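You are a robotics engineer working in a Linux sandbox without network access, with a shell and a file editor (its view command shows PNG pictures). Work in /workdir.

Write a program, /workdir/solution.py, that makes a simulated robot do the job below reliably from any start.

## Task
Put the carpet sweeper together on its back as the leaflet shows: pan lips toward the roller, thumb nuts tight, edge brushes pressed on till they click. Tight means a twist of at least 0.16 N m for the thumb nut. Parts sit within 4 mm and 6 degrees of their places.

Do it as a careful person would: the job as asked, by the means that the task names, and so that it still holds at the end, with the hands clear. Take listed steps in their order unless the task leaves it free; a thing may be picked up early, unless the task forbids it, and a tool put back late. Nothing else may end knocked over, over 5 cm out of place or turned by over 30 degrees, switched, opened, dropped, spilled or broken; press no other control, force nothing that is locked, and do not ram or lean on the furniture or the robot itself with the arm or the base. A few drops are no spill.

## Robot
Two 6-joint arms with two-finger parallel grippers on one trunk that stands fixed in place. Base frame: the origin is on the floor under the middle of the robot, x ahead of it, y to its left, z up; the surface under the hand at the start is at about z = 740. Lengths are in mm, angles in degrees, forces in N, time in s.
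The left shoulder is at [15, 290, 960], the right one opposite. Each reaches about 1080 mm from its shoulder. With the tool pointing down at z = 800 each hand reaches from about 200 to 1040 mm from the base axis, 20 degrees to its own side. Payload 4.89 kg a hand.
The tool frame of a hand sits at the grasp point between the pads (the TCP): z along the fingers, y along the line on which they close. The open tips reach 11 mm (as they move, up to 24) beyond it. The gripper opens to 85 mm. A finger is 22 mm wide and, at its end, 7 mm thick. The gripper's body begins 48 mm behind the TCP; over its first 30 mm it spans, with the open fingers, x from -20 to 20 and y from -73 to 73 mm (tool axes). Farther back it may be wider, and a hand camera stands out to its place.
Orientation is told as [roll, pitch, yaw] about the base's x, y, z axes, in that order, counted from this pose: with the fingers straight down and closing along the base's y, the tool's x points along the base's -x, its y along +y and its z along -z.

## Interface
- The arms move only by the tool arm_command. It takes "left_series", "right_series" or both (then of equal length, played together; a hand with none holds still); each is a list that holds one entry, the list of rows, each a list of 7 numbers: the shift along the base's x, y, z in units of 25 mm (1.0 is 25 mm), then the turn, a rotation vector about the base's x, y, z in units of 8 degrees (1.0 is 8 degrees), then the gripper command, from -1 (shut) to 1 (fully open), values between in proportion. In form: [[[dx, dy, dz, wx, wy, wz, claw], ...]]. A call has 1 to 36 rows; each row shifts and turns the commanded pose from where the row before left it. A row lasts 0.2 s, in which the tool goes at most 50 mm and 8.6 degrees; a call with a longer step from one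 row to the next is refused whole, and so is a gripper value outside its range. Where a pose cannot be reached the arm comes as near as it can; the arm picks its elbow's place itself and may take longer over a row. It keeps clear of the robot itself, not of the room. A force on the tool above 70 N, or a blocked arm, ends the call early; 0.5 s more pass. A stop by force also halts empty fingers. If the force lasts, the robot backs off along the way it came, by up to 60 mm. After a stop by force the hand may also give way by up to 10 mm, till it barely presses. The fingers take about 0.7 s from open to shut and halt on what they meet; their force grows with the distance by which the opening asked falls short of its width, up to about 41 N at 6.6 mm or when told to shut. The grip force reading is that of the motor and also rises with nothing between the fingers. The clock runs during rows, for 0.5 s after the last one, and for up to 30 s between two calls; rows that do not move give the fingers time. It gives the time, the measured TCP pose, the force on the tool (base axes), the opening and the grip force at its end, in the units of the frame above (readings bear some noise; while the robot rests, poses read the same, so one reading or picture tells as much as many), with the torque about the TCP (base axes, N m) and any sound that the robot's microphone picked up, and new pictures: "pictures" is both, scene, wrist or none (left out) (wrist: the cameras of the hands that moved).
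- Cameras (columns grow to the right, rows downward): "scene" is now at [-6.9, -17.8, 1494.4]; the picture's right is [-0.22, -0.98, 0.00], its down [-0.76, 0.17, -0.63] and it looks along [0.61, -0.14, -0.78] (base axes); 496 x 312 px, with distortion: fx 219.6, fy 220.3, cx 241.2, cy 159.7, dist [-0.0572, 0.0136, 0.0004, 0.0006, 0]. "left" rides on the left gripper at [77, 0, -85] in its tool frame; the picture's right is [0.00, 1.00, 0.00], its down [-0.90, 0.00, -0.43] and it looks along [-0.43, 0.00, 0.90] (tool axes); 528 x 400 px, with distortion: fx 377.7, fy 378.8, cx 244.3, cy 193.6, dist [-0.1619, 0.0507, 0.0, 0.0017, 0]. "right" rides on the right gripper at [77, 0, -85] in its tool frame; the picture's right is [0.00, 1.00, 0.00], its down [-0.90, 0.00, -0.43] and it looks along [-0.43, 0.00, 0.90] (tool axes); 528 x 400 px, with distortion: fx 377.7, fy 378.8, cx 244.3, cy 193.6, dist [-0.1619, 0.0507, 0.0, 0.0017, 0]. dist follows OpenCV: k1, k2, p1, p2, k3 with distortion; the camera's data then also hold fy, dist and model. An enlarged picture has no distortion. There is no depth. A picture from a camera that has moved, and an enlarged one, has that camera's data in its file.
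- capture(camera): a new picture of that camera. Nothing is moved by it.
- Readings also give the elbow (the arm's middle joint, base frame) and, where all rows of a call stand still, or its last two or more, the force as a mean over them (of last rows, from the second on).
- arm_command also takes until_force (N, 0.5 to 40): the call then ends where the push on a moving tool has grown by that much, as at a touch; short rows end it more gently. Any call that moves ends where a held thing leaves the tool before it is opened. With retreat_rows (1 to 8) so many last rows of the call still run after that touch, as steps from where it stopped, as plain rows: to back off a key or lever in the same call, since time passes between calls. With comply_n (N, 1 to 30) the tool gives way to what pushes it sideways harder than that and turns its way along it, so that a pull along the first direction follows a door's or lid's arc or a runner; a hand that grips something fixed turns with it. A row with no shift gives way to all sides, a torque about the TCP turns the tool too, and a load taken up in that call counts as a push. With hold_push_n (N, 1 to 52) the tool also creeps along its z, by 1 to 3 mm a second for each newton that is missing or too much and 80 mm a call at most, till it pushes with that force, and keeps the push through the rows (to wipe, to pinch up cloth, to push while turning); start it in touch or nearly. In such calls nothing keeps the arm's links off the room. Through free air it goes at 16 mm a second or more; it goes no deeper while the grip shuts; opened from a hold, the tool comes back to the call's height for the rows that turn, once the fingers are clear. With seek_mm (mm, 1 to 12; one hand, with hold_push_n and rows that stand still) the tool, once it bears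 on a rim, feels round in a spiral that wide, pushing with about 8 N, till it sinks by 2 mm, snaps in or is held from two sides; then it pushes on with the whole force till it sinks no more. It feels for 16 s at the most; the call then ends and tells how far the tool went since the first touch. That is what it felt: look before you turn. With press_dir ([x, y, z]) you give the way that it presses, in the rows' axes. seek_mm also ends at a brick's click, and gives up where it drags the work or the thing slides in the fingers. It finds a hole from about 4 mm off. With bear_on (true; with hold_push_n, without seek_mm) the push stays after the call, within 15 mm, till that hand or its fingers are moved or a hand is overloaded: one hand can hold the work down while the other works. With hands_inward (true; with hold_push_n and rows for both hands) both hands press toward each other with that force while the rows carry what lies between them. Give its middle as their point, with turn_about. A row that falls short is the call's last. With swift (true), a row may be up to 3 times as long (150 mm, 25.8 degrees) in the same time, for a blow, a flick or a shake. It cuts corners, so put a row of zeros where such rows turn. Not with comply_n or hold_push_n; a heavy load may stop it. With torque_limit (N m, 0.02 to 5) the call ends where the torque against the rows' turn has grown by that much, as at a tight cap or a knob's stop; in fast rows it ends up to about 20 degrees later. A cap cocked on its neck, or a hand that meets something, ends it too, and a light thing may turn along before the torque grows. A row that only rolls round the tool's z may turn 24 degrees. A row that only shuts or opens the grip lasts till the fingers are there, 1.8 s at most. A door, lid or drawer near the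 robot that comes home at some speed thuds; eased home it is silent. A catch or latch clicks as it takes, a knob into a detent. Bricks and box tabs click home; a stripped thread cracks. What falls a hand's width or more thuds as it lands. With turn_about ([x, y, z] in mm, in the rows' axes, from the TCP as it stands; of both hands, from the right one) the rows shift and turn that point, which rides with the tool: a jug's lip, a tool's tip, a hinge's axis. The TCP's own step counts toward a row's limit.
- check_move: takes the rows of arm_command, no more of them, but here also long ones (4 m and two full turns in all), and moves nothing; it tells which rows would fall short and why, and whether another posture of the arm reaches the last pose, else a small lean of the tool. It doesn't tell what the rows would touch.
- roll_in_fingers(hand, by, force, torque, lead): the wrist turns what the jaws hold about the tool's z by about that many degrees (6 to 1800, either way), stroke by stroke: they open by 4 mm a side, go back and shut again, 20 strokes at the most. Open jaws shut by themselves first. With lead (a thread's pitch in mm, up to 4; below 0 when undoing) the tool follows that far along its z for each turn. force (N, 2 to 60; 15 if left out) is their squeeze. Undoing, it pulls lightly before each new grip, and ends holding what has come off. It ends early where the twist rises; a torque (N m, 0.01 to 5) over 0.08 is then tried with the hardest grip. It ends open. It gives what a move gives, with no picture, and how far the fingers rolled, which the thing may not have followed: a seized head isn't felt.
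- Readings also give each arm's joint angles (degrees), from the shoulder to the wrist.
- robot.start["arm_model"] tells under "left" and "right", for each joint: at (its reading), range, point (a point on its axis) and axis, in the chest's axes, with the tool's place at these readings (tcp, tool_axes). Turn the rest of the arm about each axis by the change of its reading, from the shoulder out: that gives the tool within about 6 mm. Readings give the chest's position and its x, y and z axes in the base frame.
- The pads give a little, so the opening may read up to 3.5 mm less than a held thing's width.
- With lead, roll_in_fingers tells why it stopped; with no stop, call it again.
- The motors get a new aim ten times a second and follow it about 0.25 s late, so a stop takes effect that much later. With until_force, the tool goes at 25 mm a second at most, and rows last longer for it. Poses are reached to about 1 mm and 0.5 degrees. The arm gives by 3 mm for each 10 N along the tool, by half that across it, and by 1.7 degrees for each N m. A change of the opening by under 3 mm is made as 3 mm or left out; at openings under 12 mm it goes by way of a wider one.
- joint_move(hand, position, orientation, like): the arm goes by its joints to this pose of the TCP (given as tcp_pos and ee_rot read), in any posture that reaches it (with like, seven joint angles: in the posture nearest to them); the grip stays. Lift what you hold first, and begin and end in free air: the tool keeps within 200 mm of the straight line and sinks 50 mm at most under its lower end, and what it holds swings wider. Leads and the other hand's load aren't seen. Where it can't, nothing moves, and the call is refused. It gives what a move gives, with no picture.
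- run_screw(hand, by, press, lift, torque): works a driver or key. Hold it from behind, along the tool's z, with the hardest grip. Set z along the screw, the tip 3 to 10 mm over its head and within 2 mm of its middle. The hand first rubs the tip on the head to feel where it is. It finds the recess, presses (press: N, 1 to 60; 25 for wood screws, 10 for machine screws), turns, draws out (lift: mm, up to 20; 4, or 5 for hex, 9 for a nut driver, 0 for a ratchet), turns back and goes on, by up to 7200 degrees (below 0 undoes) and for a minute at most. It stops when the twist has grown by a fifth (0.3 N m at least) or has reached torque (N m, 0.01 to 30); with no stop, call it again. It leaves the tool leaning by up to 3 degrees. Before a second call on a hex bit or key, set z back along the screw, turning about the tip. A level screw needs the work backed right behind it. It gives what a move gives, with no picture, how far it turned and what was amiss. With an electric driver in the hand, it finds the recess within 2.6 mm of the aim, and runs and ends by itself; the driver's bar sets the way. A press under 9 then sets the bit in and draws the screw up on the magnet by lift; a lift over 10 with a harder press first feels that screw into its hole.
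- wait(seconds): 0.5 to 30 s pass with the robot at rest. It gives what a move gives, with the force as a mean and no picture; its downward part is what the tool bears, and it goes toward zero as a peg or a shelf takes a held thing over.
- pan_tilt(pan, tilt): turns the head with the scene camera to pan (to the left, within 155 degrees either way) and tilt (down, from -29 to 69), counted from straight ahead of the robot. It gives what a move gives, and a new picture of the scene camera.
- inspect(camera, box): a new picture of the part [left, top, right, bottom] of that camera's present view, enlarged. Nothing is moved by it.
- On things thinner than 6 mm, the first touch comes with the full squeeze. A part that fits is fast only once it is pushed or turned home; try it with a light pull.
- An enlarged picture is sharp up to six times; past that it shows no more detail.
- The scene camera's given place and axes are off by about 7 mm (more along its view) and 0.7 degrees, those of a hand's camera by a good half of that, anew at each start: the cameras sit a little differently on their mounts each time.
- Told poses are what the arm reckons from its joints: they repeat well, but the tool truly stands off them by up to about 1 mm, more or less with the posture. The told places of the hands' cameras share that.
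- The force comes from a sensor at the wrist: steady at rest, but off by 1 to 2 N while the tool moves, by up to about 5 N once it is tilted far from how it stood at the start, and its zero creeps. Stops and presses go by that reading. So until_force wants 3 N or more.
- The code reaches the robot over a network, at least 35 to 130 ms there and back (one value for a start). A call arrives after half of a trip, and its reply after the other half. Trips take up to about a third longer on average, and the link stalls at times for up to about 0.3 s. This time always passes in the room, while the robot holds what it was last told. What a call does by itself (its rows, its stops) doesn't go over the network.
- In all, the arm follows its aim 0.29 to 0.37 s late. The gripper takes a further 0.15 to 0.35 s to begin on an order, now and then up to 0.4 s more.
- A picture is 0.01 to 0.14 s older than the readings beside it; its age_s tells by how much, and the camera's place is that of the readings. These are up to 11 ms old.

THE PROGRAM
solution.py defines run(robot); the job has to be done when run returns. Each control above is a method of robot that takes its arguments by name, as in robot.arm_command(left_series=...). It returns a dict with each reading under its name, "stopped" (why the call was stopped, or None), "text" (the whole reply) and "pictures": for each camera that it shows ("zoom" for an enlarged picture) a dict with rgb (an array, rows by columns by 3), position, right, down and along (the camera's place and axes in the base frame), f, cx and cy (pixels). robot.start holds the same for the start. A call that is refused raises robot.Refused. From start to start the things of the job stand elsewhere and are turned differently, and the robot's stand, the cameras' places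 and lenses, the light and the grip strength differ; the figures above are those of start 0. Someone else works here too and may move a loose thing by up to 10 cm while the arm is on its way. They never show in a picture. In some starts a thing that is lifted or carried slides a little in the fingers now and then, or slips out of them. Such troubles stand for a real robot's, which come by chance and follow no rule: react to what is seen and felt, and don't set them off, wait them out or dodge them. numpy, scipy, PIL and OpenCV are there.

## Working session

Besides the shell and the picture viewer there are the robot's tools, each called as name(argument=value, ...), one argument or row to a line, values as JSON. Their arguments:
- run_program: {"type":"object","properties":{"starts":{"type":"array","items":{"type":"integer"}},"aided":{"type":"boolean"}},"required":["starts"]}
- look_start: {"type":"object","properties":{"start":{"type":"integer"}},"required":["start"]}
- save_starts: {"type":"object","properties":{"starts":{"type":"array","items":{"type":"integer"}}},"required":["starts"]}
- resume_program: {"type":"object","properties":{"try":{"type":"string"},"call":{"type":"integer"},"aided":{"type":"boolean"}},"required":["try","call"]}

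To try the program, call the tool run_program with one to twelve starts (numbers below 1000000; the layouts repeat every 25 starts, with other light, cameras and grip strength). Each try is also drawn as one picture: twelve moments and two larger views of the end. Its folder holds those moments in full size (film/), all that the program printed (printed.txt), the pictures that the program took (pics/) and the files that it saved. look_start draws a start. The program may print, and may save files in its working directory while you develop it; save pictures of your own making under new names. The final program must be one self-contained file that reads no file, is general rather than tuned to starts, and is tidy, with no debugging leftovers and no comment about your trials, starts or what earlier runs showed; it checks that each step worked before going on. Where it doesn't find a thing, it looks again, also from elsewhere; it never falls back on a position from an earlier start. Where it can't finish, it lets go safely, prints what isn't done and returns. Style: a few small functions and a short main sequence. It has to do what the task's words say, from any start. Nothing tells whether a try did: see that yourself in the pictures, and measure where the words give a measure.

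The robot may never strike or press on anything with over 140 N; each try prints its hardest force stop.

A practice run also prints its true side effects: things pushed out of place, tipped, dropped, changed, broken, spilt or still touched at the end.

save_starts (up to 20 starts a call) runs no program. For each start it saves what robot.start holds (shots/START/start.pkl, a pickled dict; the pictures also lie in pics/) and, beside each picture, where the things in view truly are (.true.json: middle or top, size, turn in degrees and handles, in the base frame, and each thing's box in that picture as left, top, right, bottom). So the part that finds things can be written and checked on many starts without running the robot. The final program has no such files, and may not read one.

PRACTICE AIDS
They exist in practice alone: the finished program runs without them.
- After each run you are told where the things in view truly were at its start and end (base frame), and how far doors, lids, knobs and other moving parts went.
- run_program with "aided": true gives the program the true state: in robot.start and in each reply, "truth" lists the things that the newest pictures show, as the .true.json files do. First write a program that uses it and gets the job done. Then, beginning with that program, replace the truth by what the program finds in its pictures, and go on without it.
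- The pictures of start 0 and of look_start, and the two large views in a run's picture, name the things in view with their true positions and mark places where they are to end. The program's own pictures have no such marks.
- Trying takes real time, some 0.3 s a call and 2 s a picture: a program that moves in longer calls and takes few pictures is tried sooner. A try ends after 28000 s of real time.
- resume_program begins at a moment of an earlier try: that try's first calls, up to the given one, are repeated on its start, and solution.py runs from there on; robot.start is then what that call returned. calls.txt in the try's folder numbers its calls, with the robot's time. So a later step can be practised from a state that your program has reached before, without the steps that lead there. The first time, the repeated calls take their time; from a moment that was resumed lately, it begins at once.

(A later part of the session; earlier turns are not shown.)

View /workdir/dev/v.png

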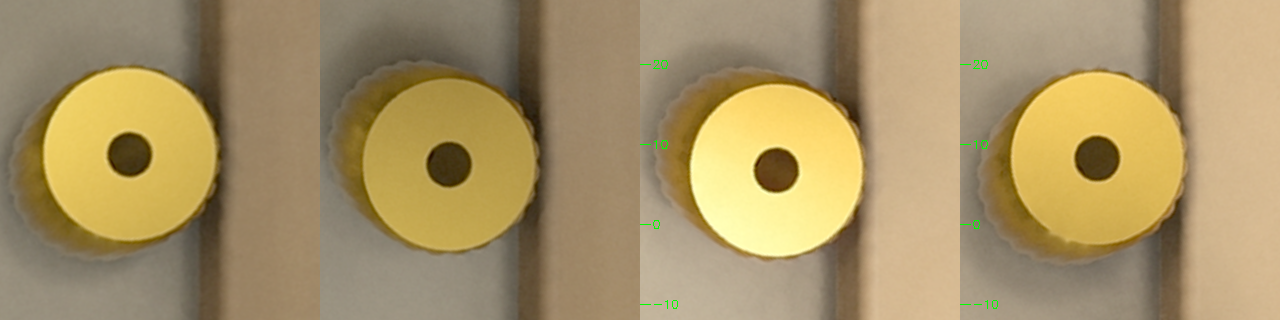

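```bash
cd /workdir && ls dev dev/src && wc -l dev/src/* && cat dev/src/10_base.py dev/src/20_view.py dev/src/30_hand.py
```

```text
dev:
arm0.py
base.py
build.sh
cal.pkl
cal3.py
collect.py
data.py
dims.py
ev.py
fit3.npy
fitdims.py
geo.py
hook.py
ih.py
lg.sh
m.py
mont.py
mont0.png
mont1.png
opt.py
sol.py
src
src_v1
sv.py
t.py
t10.py
t11.py
t2.py
t3.py
t5.py
t6.py
t7.py
t8.py
t9.py
t_cal.py
truthframe.py
v.png
v2.png
vw.py

dev/src:
10_base.py
20_view.py
30_hand.py
40_shell.py
50_parts.py
60_bench.py
70_plan.py
80_handle.py
  113 dev/src/10_base.py
  162 dev/src/20_view.py
  126 dev/src/30_hand.py
   92 dev/src/40_shell.py
  251 dev/src/50_parts.py
   77 dev/src/60_bench.py
   86 dev/src/70_plan.py
  140 dev/src/80_handle.py
 1047 total
"""Puts the carpet sweeper together, step by step as its leaflet shows.

Poses are 4 x 4 matrices in the shell's frame: the origin is in the middle of its upper rim, x points
to the wiper's side, y to the left and z up. Lengths are in mm, angles in degrees. A hand's pose is that
of its TCP: the fingers point along -z and close along y, and the camera sits on the -x side.
"""
from dataclasses import dataclass
from itertools import product
from operator import itemgetter

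import cv2
import numpy as np
from numpy.linalg import inv, norm
from scipy.ndimage import map_coordinates
from scipy.optimize import least_squares
from scipy.spatial import cKDTree
from scipy.spatial.transform import Rotation

RIM_OVER_FLOOR = 793.0
BOARD, TABLE = -44.0, -53.0
TRAVEL_HEIGHT = 90.0
SIDES = {"left": 1, "right": -1}
first = itemgetter(0)


class Failed(Exception):
    """A step that cannot be finished."""


class Mishap(Exception):
    """Something went wrong with a step, and it has to be tried again."""


# ---------------------------------------------------------------- geometry

def pose(x=0, y=0, z=0, roll=0, pitch=0, yaw=0):
    matrix = np.eye(4)
    matrix[:3, :3] = Rotation.from_euler("xyz", [roll, pitch, yaw], degrees=True).as_matrix()
    matrix[:3, 3] = x, y, z
    return matrix


def numbers(matrix):
    """The six numbers of a pose."""
    return np.r_[matrix[:3, 3], Rotation.from_matrix(matrix[:3, :3]).as_euler("xyz", degrees=True)]


def apply(matrix, points):
    return np.asarray(points, float) @ matrix[:3, :3].T + matrix[:3, 3]


def unit(vectors):
    return vectors / np.maximum(norm(vectors, axis=-1, keepdims=True), 1e-9)


def wrap(angle, period=360):
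    return (angle + period / 2) % period - period / 2


def bearing(vector):
    return np.degrees(np.arctan2(vector[1], vector[0]))


def tilt(placed):
    return np.degrees(np.arccos(np.clip(placed[2, 2], -1, 1)))


def apart(one, other):
    """Distance between two poses as seen from above."""
    return norm(one[:2, 3] - other[:2, 3])


def block(xs, ys, zs):
    return np.array(list(product(xs, ys, zs)), float)


def ring(radius, height, count=32):
    turn = np.linspace(0, 2 * np.pi, count, endpoint=False)
    return np.c_[radius * np.cos(turn), radius * np.sin(turn), np.full(count, float(height))]


def lathe(*profile):
    """Corners of a round body about z, from (radius, height) pairs."""
    return np.vstack([ring(radius, height) for radius, height in profile])


def loop(corners):
    return np.stack([corners, np.roll(corners, -1, 0)], 1)


def rectangle(x0, x1, y0, y1, z):
    return loop(np.array([[x0, y0, z], [x1, y0, z], [x1, y1, z], [x0, y1, z]], float))


def mirrored(segments):
    return np.vstack([np.array(segments, float) * [sx, sy, 1] for sx, sy in product((1, -1), repeat=2)])


def dots(segments, spacing):
    """Points spread evenly along segments, each with its segment's direction."""
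    along = segments[:, 1] - segments[:, 0]
    ends = np.r_[0, np.cumsum(norm(along, axis=1))]
    at = np.arange(spacing / 2, ends[-1], spacing)
    which = np.searchsorted(ends, at) - 1
    direction = unit(along[which])
    return segments[which, 0] + direction * (at - ends[which])[:, None], direction


def tip_reach(opening):
    """How far the finger tips stand out past the TCP; they swing on 57.5 mm links."""
    return np.sqrt(57.5 ** 2 - (opening / 2 - 5.5) ** 2) - 33


# ---------------------------------------------------------------- pictures

WOOD = np.array([148.0, 122.0, 90.0])


def finger_bodies(opening):
    """Corners of the pads and links of both fingers, in the hand's frame."""
    gap, tip = opening / 2, -tip_reach(opening)
    pad = block((-11.5, 11.5), (gap - 0.3, gap + 8), (tip - 0.3, tip + 38))
    back = block((-9, 9), (gap, gap + 13.5), (tip + 5, tip + 38))
    link = np.vstack([block((-15, 15), (gap, gap + 16), (tip + 37,)), block((-20, 20), (2, 25), (50,))])
    knuckle = block((-9, 9), (gap + 5, gap + 34), (tip + 42, 50))
    return [body * [1, side, 1] for body in (pad, back, link, knuckle) for side in (1, -1)]


class View:
    """A picture with its camera's pose and lens."""

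    def __init__(self, picture, frame, mount=np.eye(4), wood=WOOD):
        self.rgb = np.asarray(picture["rgb"])
        self.told = np.eye(4)
        self.told[:3] = np.c_[picture["right"], picture["down"], picture["along"], picture["position"]]
        self.camera = inv(frame) @ self.told @ mount
        self.focal = np.array([picture["f"], picture.get("fy", picture["f"])])
        self.centre = np.array([picture["cx"], picture["cy"]])
        self.lens = np.array(picture.get("dist", np.zeros(5)), float)
        self.size = np.array(self.rgb.shape[1::-1])
        self.clear = np.ones(self.rgb.shape[:2], np.uint8)
        self.smooth = cv2.GaussianBlur(self.rgb.astype(np.float32), (0, 0), 0.8)
        self.slopes = np.dstack(np.gradient(cv2.GaussianBlur(np.sqrt(self.smooth), (0, 0), 2), axis=(1, 0)))
        red, green, blue = np.moveaxis(np.log((self.smooth + 3) / wood), -1, 0)
        self.redness, self.blueness, self.lightness = red - green, blue - green, green

    def pixels(self, seen):
        """Where points given in the camera's frame lie in the picture."""
        x, y = (np.clip(seen[..., i] / np.maximum(seen[..., 2], 1), -9, 9) for i in (0, 1))
        k1, k2, p1, p2, _ = self.lens
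        r2 = x * x + y * y
        scale = 1 + k1 * r2 + k2 * r2 * r2
        bent = [x * scale + 2 * p1 * x * y + p2 * (r2 + 2 * x * x), y * scale + p1 * (r2 + 2 * y * y) + 2 * p2 * x * y]
        return np.stack(bent, -1) * self.focal + self.centre

    def project(self, points):
        return self.pixels(apply(inv(self.camera), points))

    def on_level(self, pixels, height):
        """The points at that height which show at these pixels."""
        flat = (np.reshape(pixels, (-1, 1, 2)) - self.centre) / self.focal
        rays = np.c_[cv2.undistortPoints(flat, np.eye(3), self.lens)[:, 0], np.ones(len(flat))] @ self.camera[:3, :3].T
        return self.camera[:3, 3] + rays * (height - self.camera[2, 3]) / np.minimum(rays[:, 2:], -0.05)

    def fill(self, image, corners, value):
        cv2.fillConvexPoly(image, cv2.convexHull(np.round(self.project(corners) * 8).astype(np.int32)), value, shift=3)

    def index(self, pixels):
        column, row = np.moveaxis(np.clip(np.round(pixels), 0, self.size - 1).astype(int), -1, 0)
        return row, column

    def shows(self, pixels, margin=3):
        """Which of these pixels are inside the picture and not behind a finger."""
        inside = np.all((pixels >= margin) & (pixels < self.size - margin - 1), -1)
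        return inside & (self.clear[self.index(pixels)] > 0)


def sample(image, pixels):
    layers = np.atleast_3d(image)
    where = [pixels[..., 1], pixels[..., 0]]
    return np.stack([map_coordinates(layers[..., i], where, order=1, mode="nearest") for i in range(layers.shape[2])], -1)


def red(view):
    return (view.redness > 0.45) & (view.blueness > -0.3)


def yellow(view):
    return (view.blueness < -0.33) & (abs(view.redness - 0.2) < 0.45)


def brass(view):
    """Yellow, or so bright with glare that its colour is lost."""
    return yellow(view) | (view.smooth[..., 1] > 215) & (view.lightness > 0.35) & (view.blueness < 0.2)


def green(view):
    return (view.redness < -0.27) & (view.blueness < 0.1)


def blue(view):
    return (view.redness < -0.33) & (view.blueness > 0.4)


def neutral(view):
    return (abs(view.redness + 0.2) < 0.2) & (abs(view.blueness - 0.4) < 0.23)


def black(view):
    """In grades, since gloss breaks up the darkest patches and shadows join on to the lighter ones."""
    return np.digitize(-view.lightness, (0.5, 0.85, 1.2)) * neutral(view)


def pale(view):
    return neutral(view) & (view.lightness > -0.45) & (view.blueness > 0.25)


def edge_scores(view, outline, poses):
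    """How well an outline lies on the picture's edges in each of these poses."""
    points, directions = outline
    placed = inv(view.camera) @ poses
    at, ahead = (view.pixels(np.einsum("nij,mj->nmi", placed[:, :3, :3], some) + placed[:, None, :3, 3])
                 for some in (points, points + directions))
    along, shown = unit(ahead - at), view.shows(at)
    slope = view.slopes[view.index(at)]
    across = norm(slope[..., :3] * along[..., 1:] - slope[..., 3:] * along[..., :1], axis=-1)
    return (np.minimum(across, 0.2) * shown).sum(1) / np.maximum(shown.sum(1), 0.3 * len(points))


def find_edges(view, image, seen, ahead, reach):
    """For model points in the camera's frame: the strongest edge across each, its normal, and which were found."""
    at = view.pixels(seen)
    along = unit(view.pixels(ahead) - at)
    normal = along[:, ::-1] * [-1, 1]
    steps = np.linspace(-reach - 1, reach + 1, int(4 * reach) + 5)
    line = at[:, None] + normal[:, None] * steps[:, None]
    profile = sum(sample(image, line + along[:, None] * shift) for shift in (-1.5, 0, 1.5)) / 3
    slope = norm(np.gradient(profile, steps, axis=1), axis=2)
    best = np.argmax(slope * np.exp(-0.5 * (steps / reach) ** 2), 1).clip(1, len(steps) - 2)
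    before, peak, after = (slope[np.arange(len(at)), best + i] for i in (-1, 0, 1))
    offset = steps[best] + (steps[1] - steps[0]) * 0.5 * (before - after) / np.minimum(before + after - 2 * peak, -1e-6)
    found = (peak >= before) & (peak >= after) & (peak > 0.16)
    edge = at + normal * np.where(found, offset, 0)[:, None]
    return edge, normal, found & view.shows(edge), view.shows(at)


def fit_edges(views, to_cameras, outline, guess, spread, reaches):
    """Moves a model till its outline lies on the pictures' edges; gives its numbers and the share that fits.

    to_cameras(numbers) gives the model's pose in each camera, outline(view, that pose) its points and directions.
    """
    spread = np.asarray(spread, float)
    best = np.asarray(guess, float)
    images = [np.sqrt(view.smooth) for view in views]
    for reach in reaches:
        matches, shown = [], 0
        for view, image, placed in zip(views, images, to_cameras(best)):
            points, directions = outline(view, placed)
            edge, normal, found, visible = find_edges(
                view, image, apply(placed, points), apply(placed, points + 0.2 * directions), reach)
            matches.append((points[found], edge[found], normal[found]))
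            shown += visible.sum()

        def gaps(trial):
            return np.concatenate([((view.pixels(apply(placed, points)) - edge) * normal).sum(1)
                                   for view, placed, (points, edge, normal) in zip(views, to_cameras(trial), matches)])

        def cost(trial, scale=reach / 4):
            gap = gaps(trial) / scale
            return np.r_[np.sign(gap) * np.sqrt(np.log1p(gap ** 2)), trial / spread]

        best = least_squares(cost, best, x_scale=spread, max_nfev=8).x
    return best, np.sum(abs(gaps(best)) < reaches[-1] / 2) / max(shown, 20)


# ---------------------------------------------------------------- hands

class Hand:
    """One arm with its gripper and camera. Each keeps its own idea of where the shell is."""

    def __init__(self, robot, side, frame):
        self.robot, self.side, self.frame = robot, side, frame
        self.reply = robot.start
        self.mount, self.wood = np.eye(4), WOOD
        self.opening = 85.0
        self.aim = self.measured()
        self.parked = False

    def read(self, name):
        return np.array(self.reply[f"{self.side}_{name}"], float)

    def measured(self):
        return np.r_[self.read("tcp_pos"), self.read("ee_rot")]

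    def pose(self):
        return inv(self.frame) @ pose(*self.measured())

    def width(self):
        return float(self.read("grip_width"))

    def base(self):
        return np.add(self.robot.start["arm_model"][self.side]["point"][0], self.robot.start["chest position"])

    def slack(self, target):
        """How much farther the arm could stretch than this pose needs."""
        placed = self.frame @ target
        wrist = apply(placed, [0, 0, 242]) - self.base()
        outward = np.array([*unit(wrist[:2]), 0])
        lean = np.arctan2(-placed[:3, 2] @ outward, placed[2, 2])
        radial = np.sqrt(max(wrist[:2] @ wrist[:2] - 133 ** 2, 0))
        return 817 - np.hypot(radial - 100 * np.cos(lean), wrist[2] - 100 * np.sin(lean))

    def command(self, rows, **options):
        claw = float(np.clip(self.opening / 42.5 - 1, -1, 1))
        series = [[*map(float, row), claw] for row in rows]
        self.reply = self.robot.arm_command(**{f"{self.side}_series": [series]}, **options)
        return self.reply["stopped"]

    def move(self, *targets, step=45.0, **options):
        """Goes through the poses in straight lines; gives the reason if it was stopped on the way."""
        self.parked = False
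        way = [self.aim]
        for target in targets:
            goal = numbers(self.frame @ target)
            change = goal - way[-1]
            count = int(np.ceil(max(norm(change[:3]) / step, norm(change[3:]) / 8, 1)))
            way.extend(np.linspace(way[-1], goal, count + 1)[1:])
        way = np.array(way)
        turns = Rotation.from_euler("xyz", way[:, 3:], degrees=True)
        rows = np.c_[np.diff(way[:, :3], axis=0) / 25, (turns[1:] * turns[:-1].inv()).as_rotvec(degrees=True) / 8]
        for row in range(0, len(rows), 36):
            stopped = self.command(rows[row:row + 36], **options)
            if stopped:
                self.aim = self.measured()
                return stopped
        self.aim = way[-1]
        if not options:
            self.aim = self.aim + 0.3 * np.clip(self.measured() - self.aim, -2, 2)
        return None

    def travel(self, target):
        """Goes to a pose over the top of everything, and round the leaflet that stands behind the shell."""
        here = self.pose()
        height = max(TRAVEL_HEIGHT, min(here[2, 3], target[2, 3]))
        way = [here.copy(), target.copy()]
        for point in way:
            point[2, 3] = max(point[2, 3], height)
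        if norm(here[:2, 3] - target[:2, 3]) > 120:
            way[1:1] = [pose(70 - point[0, 3]) @ point for point in way if point[0, 3] > 100]
        return self.move(*way, target)

    def feel(self, target, force=5):
        """Goes straight to a pose, gently; False if something is in the way."""
        for _ in range(5):
            before = self.pose()
            stopped = self.move(target, step=4, until_force=force)
            if not stopped or norm(self.pose()[:3, 3] - target[:3, 3]) < 2.5:
                return True
            if norm(self.pose()[:3, 3] - before[:3, 3]) < 1 or "left the tool" in stopped:
                break
        return False

    def visit(self, stand):
        """Goes to a place to look from, or as near as the arm reaches."""
        homeward = unit((apply(inv(self.frame), self.base()) - stand[:3, 3]) * [1, 1, 0])
        self.opening = 85
        self.travel(pose(*homeward * 1.15 * max(0, 20 - self.slack(stand))) @ stand)

    def grip(self, opening):
        self.opening = opening
        self.command([np.zeros(6)])
        return self.width()

    def park(self):
        if not self.parked:
            self.opening = 85
            self.travel(inv(self.frame) @ pose(340, 600 * SIDES[self.side], 1030))
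            self.parked = True

    def view(self, picture):
        view = View(picture, self.frame, self.mount, self.wood)
        for body in finger_bodies(self.width()):
            view.fill(view.clear, apply(self.pose(), body), 0)
        return view

    def look(self):
        return self.view(self.robot.capture(camera=self.side)["pictures"][self.side])

    def zoom(self, points):
        """An enlarged picture that takes in these points."""
        lens = self.robot.start["pictures"][self.side]
        whole = View(lens, np.eye(4))
        camera = inv(pose(*np.r_[self.robot.start[f"{self.side}_tcp_pos"], self.robot.start[f"{self.side}_ee_rot"]]))
        pixels = whole.pixels(apply(inv(self.pose() @ camera @ whole.told @ self.mount), points))
        low, high = pixels.min(0), pixels.max(0)
        half = whole.size / 2 * np.clip(np.max((high - low) / whole.size), 0.2, 0.98)
        middle = np.clip((low + high) / 2, half, whole.size - half)
        box = [int(value) for value in (*(middle - half), *(middle + half))]
        return self.view(self.robot.inspect(camera=self.side, box=box)["pictures"]["zoom"])
```

```bash
cd /workdir && cat dev/src/40_shell.py dev/src/50_parts.py
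```

```text
# ---------------------------------------------------------------- the shell

RIM = dots(mirrored([
    [(93, 68, 0), (93, 125, 0)], [(0, 127.75, 0), (90, 127.75, 0)], [(76.3, 87, 0), (76.3, 120, 0)],
    [(90.4, 35, 0), (90.4, 76, 0)],
    *([(x0, y, 0), (x1, y, 0)] for y in (80.3, 83.7, 122.35) for x0, x1 in ((7, 30), (44, 74)))]) - [0, 0, 0.5], 4.0)


def rough_shell(view):
    """Pose of the shell in the view's frame, by matching its red shape from above, and how well that fits."""
    cell, low, high = 4.0, np.array([250, -600]), np.array([1100, 600])
    grid = np.stack(np.meshgrid(*(np.arange(a, b, cell) for a, b in zip(low, high)), indexing="ij"), -1)
    pixels = view.project(np.dstack([grid, np.full(grid.shape[:2], RIM_OVER_FLOOR - 8)]))
    redness = ((red(view)[view.index(pixels)] - 0.4) * view.shows(pixels)).astype(np.float32)
    around = np.stack(np.meshgrid(*[np.arange(-50, 51) * cell] * 2, [0], indexing="ij"), -1)[:, :, 0]
    found = []
    for yaw in range(-45, 46, 2):
        x, y, _ = abs(np.moveaxis(apply(pose(yaw=-yaw), around), -1, 0))
        inside = (x < 93) & (y < 128) | (abs(x - 44) < 14) & (y < 161)
        border = (x < 125) & (y < 165) & ~inside
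        score = cv2.filter2D(redness, -1, np.float32(inside / inside.sum() - border / border.sum()),
                             borderType=cv2.BORDER_CONSTANT)
        found.append((score.max(), yaw, grid.reshape(-1, 2)[score.argmax()]))
    score, yaw, middle = max(found, key=lambda match: match[0])
    return pose(*middle, RIM_OVER_FLOOR, yaw=yaw), score


def find_shell(robot):
    """The shell's rough pose in the base frame, from the head's camera."""
    picture = robot.start["pictures"]["scene"]
    for pan, tilt in ((0, 50), (25, 50), (-25, 50), (0, 35), (None, None)):
        frame, score = rough_shell(View(picture, np.eye(4)))
        if score > 0.5:
            return frame
        if pan is not None:
            picture = robot.pan_tilt(pan=pan, tilt=tilt)["pictures"]["scene"]
    raise Failed("the shell was not found")


def fit_shell(views):
    """The shell's pose and how the camera sits on its hand, as changes to what the views were made with."""
    spread = np.array([15, 15, 0.7, 3, 4, 4, 4, 0.4, 0.4, 0.4])

    def to_cameras(trial):
        return [inv(view.camera @ pose(*trial[4:])) @ pose(*trial[:3], yaw=trial[3]) for view in views]

    shifts = np.array([pose(x, y, yaw=yaw) for x, y, yaw in product(range(-39, 40, 3), range(-39, 40, 3), (-2, 0, 2))])
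    sparse = [part[::3] for part in RIM]
    corners = block((-93, 93), (-128, 128), (0,))
    seen = [apply(inv(view.camera) @ shifts[edge_scores(view, sparse, shifts).argmax()], corners) for view in views]

    def cost(trial):
        gaps = [apply(placed, corners) - found for placed, found in zip(to_cameras(trial), seen)]
        return np.r_[np.ravel(gaps) / 3, trial / spread]

    guess = least_squares(cost, np.zeros(10), loss="cauchy").x
    best, share = fit_edges(views, to_cameras, lambda view, placed: RIM, guess, spread, (6, 4, 3, 2, 2))
    return pose(*best[:3], yaw=best[3]), pose(*best[4:]), share


def calibrate(hand):
    """Looks at the shell with the hand turned, lowered and leaning, to place both it and the camera."""
    side = SIDES[hand.side]
    stands = [pose(-75, 25 * side, 200), pose(-25, 45 * side, 160, yaw=90 * side), pose(-25, 45 * side, 160, yaw=-90 * side),
              pose(-40, 45 * side, 85), pose(-110, 30 * side, 110, pitch=-28), pose(-45, 45 * side, 170, pitch=14)]
    for _ in range(3):
        views = []
        for stand in stands:
            hand.visit(stand)
            views.append(hand.zoom(block((-100, 100), (-135, 135), (0,))))
        shift, mount, share = fit_shell(views)
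        if share > 0.4:
            hand.frame, hand.mount = hand.frame @ shift, mount
            return
        stands = [pose(-10, 15 * side, 25) @ stand for stand in stands]
    raise Failed("the shell's rim could not be made out")


def balance_colours(hand):
    """Takes the board's wood as the measure for this camera's colours."""
    hand.visit(pose(-200, 100 * SIDES[hand.side], 230))
    view = hand.look()
    pixels = view.project(block(np.arange(-225, -100, 8), np.arange(-390, 390, 8), (BOARD,)))
    hand.wood = np.median(view.smooth[view.index(pixels[view.shows(pixels)])], 0) + 3


def ground(points):
    """Height of the table, the board or the shell under these points."""
    x, y = points[..., 0], points[..., 1]
    return np.select([(abs(x) < 94) & (abs(y) < 129), (abs(x + 58) < 173) & (abs(y) < 420)], [0, BOARD], TABLE)


# ---------------------------------------------------------------- the parts

@dataclass(eq=False)
class Kind:
    """A kind of part. Its own frame has its middle as the origin, and the jaws close on it along y."""
    name: str
    size: tuple             # half of its length, width and height, with the holder that it comes in
    faces: list             # (colour, corners of a convex body); the first is the mark by which it is found
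    bodies: list            # convex bodies whose outlines show as edges
    rests: list             # (height of its middle over the ground, tilt) for each way in which it may lie
    freedom: tuple          # how far it may be from such a rest, in the six numbers of a pose
    grip_point: tuple
    width: float            # between the pads
    clearance: float        # by how much the jaws open to let go
    seats: list = ()
    entry: float = 0        # this far over its seat it may first meet the shell
    engaged: float = 0      # this far over its seat it is safely in
    evidence: float = 0.4   # share of its edges that has to show
    tolerance: float = 2.3  # mm by which a patch may differ from the mark
    screen: np.ndarray = None   # corners of bristles, which hide the bodies' edges
    stance: float = 0       # its tilt when it stands as it should

    def __post_init__(self):
        self.colour, self.mark = self.faces[0]
        self.round = self.freedom[5] < 1

    def box(self, margin):
        return block(*((-half - margin, half + margin) for half in self.size))

    def solid(self, placed):
        """Points that fill the room which it takes up."""
        return apply(placed, block(*(np.linspace(-half, half, int(half / 3) + 2) for half in self.size)))


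def along(axis, body):
    """A round body, turned from the z axis onto the x (0) or y (1) axis."""
    return np.roll(body, axis + 1, 1)


def plate(x, y, z):
    return block((-x, x), (-y, y), np.atleast_1d(z))


LIP = block((-75.5, 75.5), (17.3, 28), (20.2,))
PAN = Kind(
    "dust pan", (79, 28, 20), [(black, LIP), (pale, block((-75, 75), (-25, 15), (20,)))], [LIP, plate(78.7, 27.7, 19.7)],
    rests=[(20, 0)], freedom=(20, 20, 5, 6, 6, 10), grip_point=(0, 0, 8), width=56, clearance=8,
    seats=[pose(61.2, 0, -20, yaw=90), pose(-61.2, 0, -20, yaw=-90)], entry=40, engaged=12)
CORE = along(0, lathe((9, -78), (9, 78)))
ROLLER = Kind(
    "brush roller", (112, 25, 25), [(yellow, CORE)],
    [CORE, *(along(0, lathe((8.4, 97.3 * end), (8.4, 109.2 * end))) for end in (1, -1))],
    rests=[(29, 0)], freedom=(20, 20, 5, 0.01, 3, 10), grip_point=(0, 0, 0), width=50, clearance=4,
    seats=[pose(0, 0, -10, yaw=90)], entry=22, engaged=12, evidence=0.3, tolerance=3.2,
    screen=along(0, lathe((25, -62), (25, 62))))
WIPER = Kind(
    "wiper strip", (64, 9, 16), [(yellow, plate(60, 1.5, (-2, 16)))], [plate(60, 1.5, 16)],
    rests=[(18, 0)], freedom=(20, 20, 3, 3, 2, 10), grip_point=(0, 0, 8), width=3, clearance=11,
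    seats=[pose(95.2, 0, -2, yaw=90)], entry=18, engaged=9)
STRIP = plate(60, 16, (-1.5, 1.5))
FLAT_WIPER = Kind(
    "wiper strip lying flat", (60, 16, 1.5), [(yellow, STRIP)], [STRIP],
    rests=[(2, 0)], freedom=(20, 20, 3, 4, 2, 10), grip_point=(-40, 0, 0), width=32, clearance=12)
TYRE, TREAD = lathe((24.6, -6), (25.8, -4.8), (25.8, 4.8), (24.6, 6)), along(1, lathe((25, -5.3), (25, 5.3)))
HUBS = [lathe((6.7, 6 * end), (6.7, 15.4 * end), (4, 18.1 * end)) for end in (1, -1)]
WHEEL = Kind(
    "wheel", (26, 26, 28), [(black, TREAD[TREAD[:, 2] > 4])], [along(1, body) for body in (TYRE, *HUBS)],
    rests=[(30, 0)], freedom=(20, 20, 4, 4, 0.01, 10), grip_point=(0, 0, 14), width=12, clearance=9,
    seats=[pose(x, y, -10) for y in (-103, 103) for x in (36, -36)], entry=19, engaged=7, tolerance=1.4)
FALLEN_WHEEL = Kind(
    "fallen wheel", (26, 26, 22), [(black, TYRE)], [TYRE, HUBS[0]],
    rests=[(19.5, 36)], freedom=(20, 20, 5, 15, 15, 0.01), grip_point=(0, 0, 0), width=51.5, clearance=14,
    tolerance=1.4, stance=90)
PLATE = plate(93, 22.35, (-1.5, 1.5))
COVER = Kind(
    "axle cover", (93, 30, 6), [(blue, PLATE)],
    [PLATE, *(plate(x, y, 1.5) + [middle * end, 0, 0] for middle, x, y in ((35.9, 26.6, 8.5), (84, 3.4, 3.4)) for end in (1, -1))],
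    rests=[(9, 0)], freedom=(20, 20, 6, 4, 4, 10), grip_point=(-42, 0, -1), width=44.7, clearance=7,
    seats=[pose(0, y, 1.5) for y in (-103, 103)], entry=13, engaged=7)
KNURL = lathe((10.6, -6), (11.3, -5), (11.3, 5), (10.6, 6))
NUT = Kind(
    "thumb nut", (11.5, 11.5, 6), [(brass, KNURL)], [KNURL, ring(10.6, 6), ring(2.75, 6)],
    rests=[(6, 0), (11, 33), (11.5, 90)], freedom=(20, 20, 3, 15, 15, 0.01), grip_point=(0, 0, 0.5), width=22.5, clearance=9,
    seats=[pose(x, y, 9) for y in (-103, 103) for x in (84, -84)], entry=10, engaged=7.5, evidence=0.5, tolerance=0.95)
BRUSH = Kind(
    "edge brush", (14.5, 14.5, 14), [(green, lathe((11, -14), (11, 0), (14.3, 13.5)))], [],
    rests=[(14, 0), (12.3, 81)], freedom=(20, 20, 3, 15, 15, 0.01), grip_point=(0, 0, -7), width=25, clearance=14,
    seats=[pose(x, y, 1.5, yaw=90) for x in (44, -44) for y in (-148, 148)], entry=12, engaged=9, screen=lathe((10, 0), (16, 14)))
LEAFLET = (PAN, ROLLER, WIPER, WHEEL, COVER, NUT, BRUSH)
FALLEN = {WIPER: FLAT_WIPER, WHEEL: FALLEN_WHEEL}


# ---------------------------------------------------------------- finding parts in pictures

def contours(mask):
    return [contour[:, 0] for contour in cv2.findContours(mask, cv2.RETR_EXTERNAL, cv2.CHAIN_APPROX_NONE)[0]]


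def halves(blob, shape, radius):
    """The two discs' worth of a patch in which two round parts may have run together."""
    area = cv2.fillPoly(np.zeros(shape, np.uint8), [blob], 1)
    depth = cv2.distanceTransform(area, cv2.DIST_L2, 5)
    for _ in range(2):
        disc = cv2.circle(np.zeros_like(area), cv2.minMaxLoc(depth)[3], round(radius), 1, -1)
        depth[disc > 0] = 0
        yield from contours(area & disc)


def blobs(view, kind):
    """Outlines of the patches of the mark's colour that are not far too small for it."""
    scale = view.focal[0] / (view.camera[2, 3] - BOARD) * abs(view.camera[2, 2])
    mask = kind.colour(view).astype(np.uint8) * view.clear
    if kind.screen is not None:
        mask = cv2.morphologyEx(mask, cv2.MORPH_CLOSE, np.ones((int(5 * scale) | 1,) * 2, np.uint8))
    mask = cv2.morphologyEx(mask, cv2.MORPH_OPEN, np.ones((int(1.5 * scale) | 1,) * 2, np.uint8))
    found = [blob for grade in range(mask.max()) for blob in contours(np.uint8(mask > grade))]
    if kind.round:
        radius = norm(kind.mark, axis=1).max() * scale * 1.05
        found += [half for blob in found if 1.4 < cv2.minEnclosingCircle(blob)[1] / radius < 2.3
                  for half in halves(blob, mask.shape, radius)]
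    return [blob for blob in found if cv2.contourArea(blob) > 100 * scale ** 2]


def fit_mark(kind, sightings, guess, freedom):
    """Fits the mark's outline to a patch in each view; gives how many mm are left amiss, and the pose.

    A seventh number lets the patches be a little wider or narrower all round, as their colour fades out.
    """
    targets, spread = [], np.r_[freedom, 0.5]
    for view, blob in sightings:
        turns = np.radians(cv2.minAreaRect(blob)[2] + np.arange(0, 360, 15))
        ways = np.c_[np.cos(turns), np.sin(turns)]
        extents = blob @ ways.T
        whole = view.shows(blob[extents.argmax(0)] + 3 * ways, 1)
        targets.append((view, ways, extents.max(0) + 0.5, whole, norm(guess[:3, 3] - view.camera[:3, 3]) / view.focal[0]))

    def gaps(trial):
        corners = apply(guess @ pose(*trial[:6]), kind.mark)
        found = [(((view.project(corners) @ ways.T).max(0) - extent) * mm + trial[6], whole)
                 for view, ways, extent, whole, mm in targets]
        return np.concatenate([np.where(whole, gap, np.minimum(gap, 0) + 0.05 * gap) for gap, whole in found])

    best = least_squares(lambda trial: np.r_[gaps(trial), trial / spread], np.zeros(7), x_scale=spread, loss="soft_l1", max_nfev=12)
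    return np.sqrt(np.mean(best.fun ** 2)), guess @ pose(*best.x[:6])


def outline_of(kind):
    def outline(view, placed):
        def contour(corners):
            seen = view.pixels(apply(placed, corners)).astype(np.float32)
            return cv2.convexHull(seen, returnPoints=False)[:, 0], seen

        spacing = 4 * norm(placed[:3, 3]) / view.focal[0]
        points, directions = dots(np.vstack([loop(body[contour(body)[0]]) for body in kind.bodies]), spacing)
        if kind.screen is None:
            return points, directions
        order, seen = contour(kind.screen)
        free = np.array([cv2.pointPolygonTest(seen[order], pixel, False) < 0 for pixel in view.pixels(apply(placed, points))])
        return points[free], directions[free]
    return outline


def fit_outline(kind, views, guess, freedom):
    """Fits a part's edges near a guess; gives the share of them that were found there, and its pose."""
    scale = np.mean([view.focal[0] / norm(guess[:3, 3] - view.camera[:3, 3]) for view in views])
    best, share = fit_edges(views, lambda trial: [inv(view.camera) @ guess @ pose(*trial) for view in views],
                            outline_of(kind), np.zeros(6), freedom, np.maximum(np.array([2.5, 2.5, 1.3, 0.8]) * scale, 2))
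    return share, guess @ pose(*best)


def guesses(kind, view, blob):
    """The poses that a patch suggests; none if its size or its place is wrong."""
    middle, extent = kind.mark.mean(0), np.ptp(kind.mark, axis=0)
    for (height, tilt), level in product(kind.rests, (0, BOARD, TABLE)):
        centre, sides, yaw = cv2.minAreaRect(view.on_level(blob, level + height + middle[2])[:, :2].astype(np.float32))
        if (on_table(centre) and level in ground(ring(6, 0, 4)[:, :2] + centre)
                and 0.7 < max(sides) / extent.max() < 2 and min(sides) < 2 * np.median(extent) + 10):
            yaw += 90 * (sides[1] > sides[0])
            for turn in range(0, 360, 60) if tilt else (0, 180) if kind is PAN else (0,):
                yield pose(*centre, level + height, pitch=tilt, yaw=yaw + turn) @ pose(*-middle[:2])


def on_table(place):
    return -270 < place[0] < (175 if -190 < place[1] < 225 else 330) and abs(place[1]) < 520


def coverage(view, colour, corners):
    """How much of a body shows in that colour."""
    area = np.zeros_like(view.clear)
    view.fill(area, corners, 1)
    whole = cv2.contourArea(cv2.convexHull(view.project(corners).astype(np.float32)))
    return ((colour(view) > 0) * view.clear * area).sum() / max(area.sum(), whole, 1)


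def plausible(kind, views, placed):
    """Whether such a part could lie there, and its colours show there."""
    return (TABLE - 3 < placed[2, 3] < 50 and on_table(placed[:2, 3])
            and any(all(coverage(view, colour, apply(placed, corners)) > 0.45 for colour, corners in kind.faces) for view in views))


def nearest_patches(kind, views, patches, placed):
    sightings = []
    for view, some in zip(views, patches):
        pixel = view.project(apply(placed, kind.mark.mean(0)))
        sightings += [(view, blob) for blob in sorted(some, key=lambda blob: norm(blob.mean(0) - pixel))[:1]]
    return sightings


def find_parts(kind, views, near=None):
    """(mm amiss, pose) for each way in which the views may show a part of this kind, the best match first."""
    patches = [blobs(view, kind) for view in views]
    found = []
    for blob in patches[0]:
        found += [fit_mark(kind, [(views[0], blob)] + nearest_patches(kind, views[1:], patches[1:], start), start, kind.freedom)
                  for start in guesses(kind, views[0], blob) if near is None or apart(start, near) < 45]
    return sorted(((amiss, placed) for amiss, placed in found if amiss < kind.tolerance and plausible(kind, views[:1], placed)), key=first)


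def nudged(kind, views, guess, shifts):
    """The guess, moved by the one of these shifts that lays its outline best on the pictures' edges."""
    poses = guess @ shifts
    return poses[np.argmax(sum(edge_scores(view, outline_of(kind)(view, inv(view.camera) @ guess), poses) for view in views))]


def refine(kind, views, guesses, freedom):
    """The exact pose of a part that is close to one of the guesses; None if it is not there."""
    if kind.bodies:
        fits = [fit_outline(kind, views, guess, freedom) for guess in guesses]
        fits = [(-share, placed) for share, placed in fits if share > kind.evidence]
    else:
        patches = [blobs(view, kind) for view in views]
        fits = [fit_mark(kind, nearest_patches(kind, views, patches, guess), guess, freedom) for guess in guesses if all(patches)]
        fits = [(amiss, placed) for amiss, placed in fits if amiss < kind.tolerance]
    return min(fits, key=first)[1] if fits else None


NUDGES = np.array([pose(x, y, z, yaw=yaw) for x, y, z, yaw in product(np.arange(-9, 10, 1.5), np.arange(-4.5, 5, 1.5), (-3, 0, 3), (-1.5, 0, 1.5))])


def recognise(kind, views, rough):
    """The exact pose of the part that these close views show about there; None if there is none."""
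    found = [placed for _, placed in find_parts(kind, views, near=rough)]
    if not found and kind.bodies:
        found = [placed for view in views for _, placed in find_parts(kind, [view], near=rough)]
        found = [nudged(kind, views, placed, NUDGES) for placed in found or [rough]]
    if kind in (NUT, FALLEN_WHEEL):
        found = [placed @ pose(roll=180 * (tilt(placed) > 90)) for placed in found]
    exact = refine(kind, views, found, kind.freedom)
    return exact if exact is not None and plausible(kind, views, exact) else None
```

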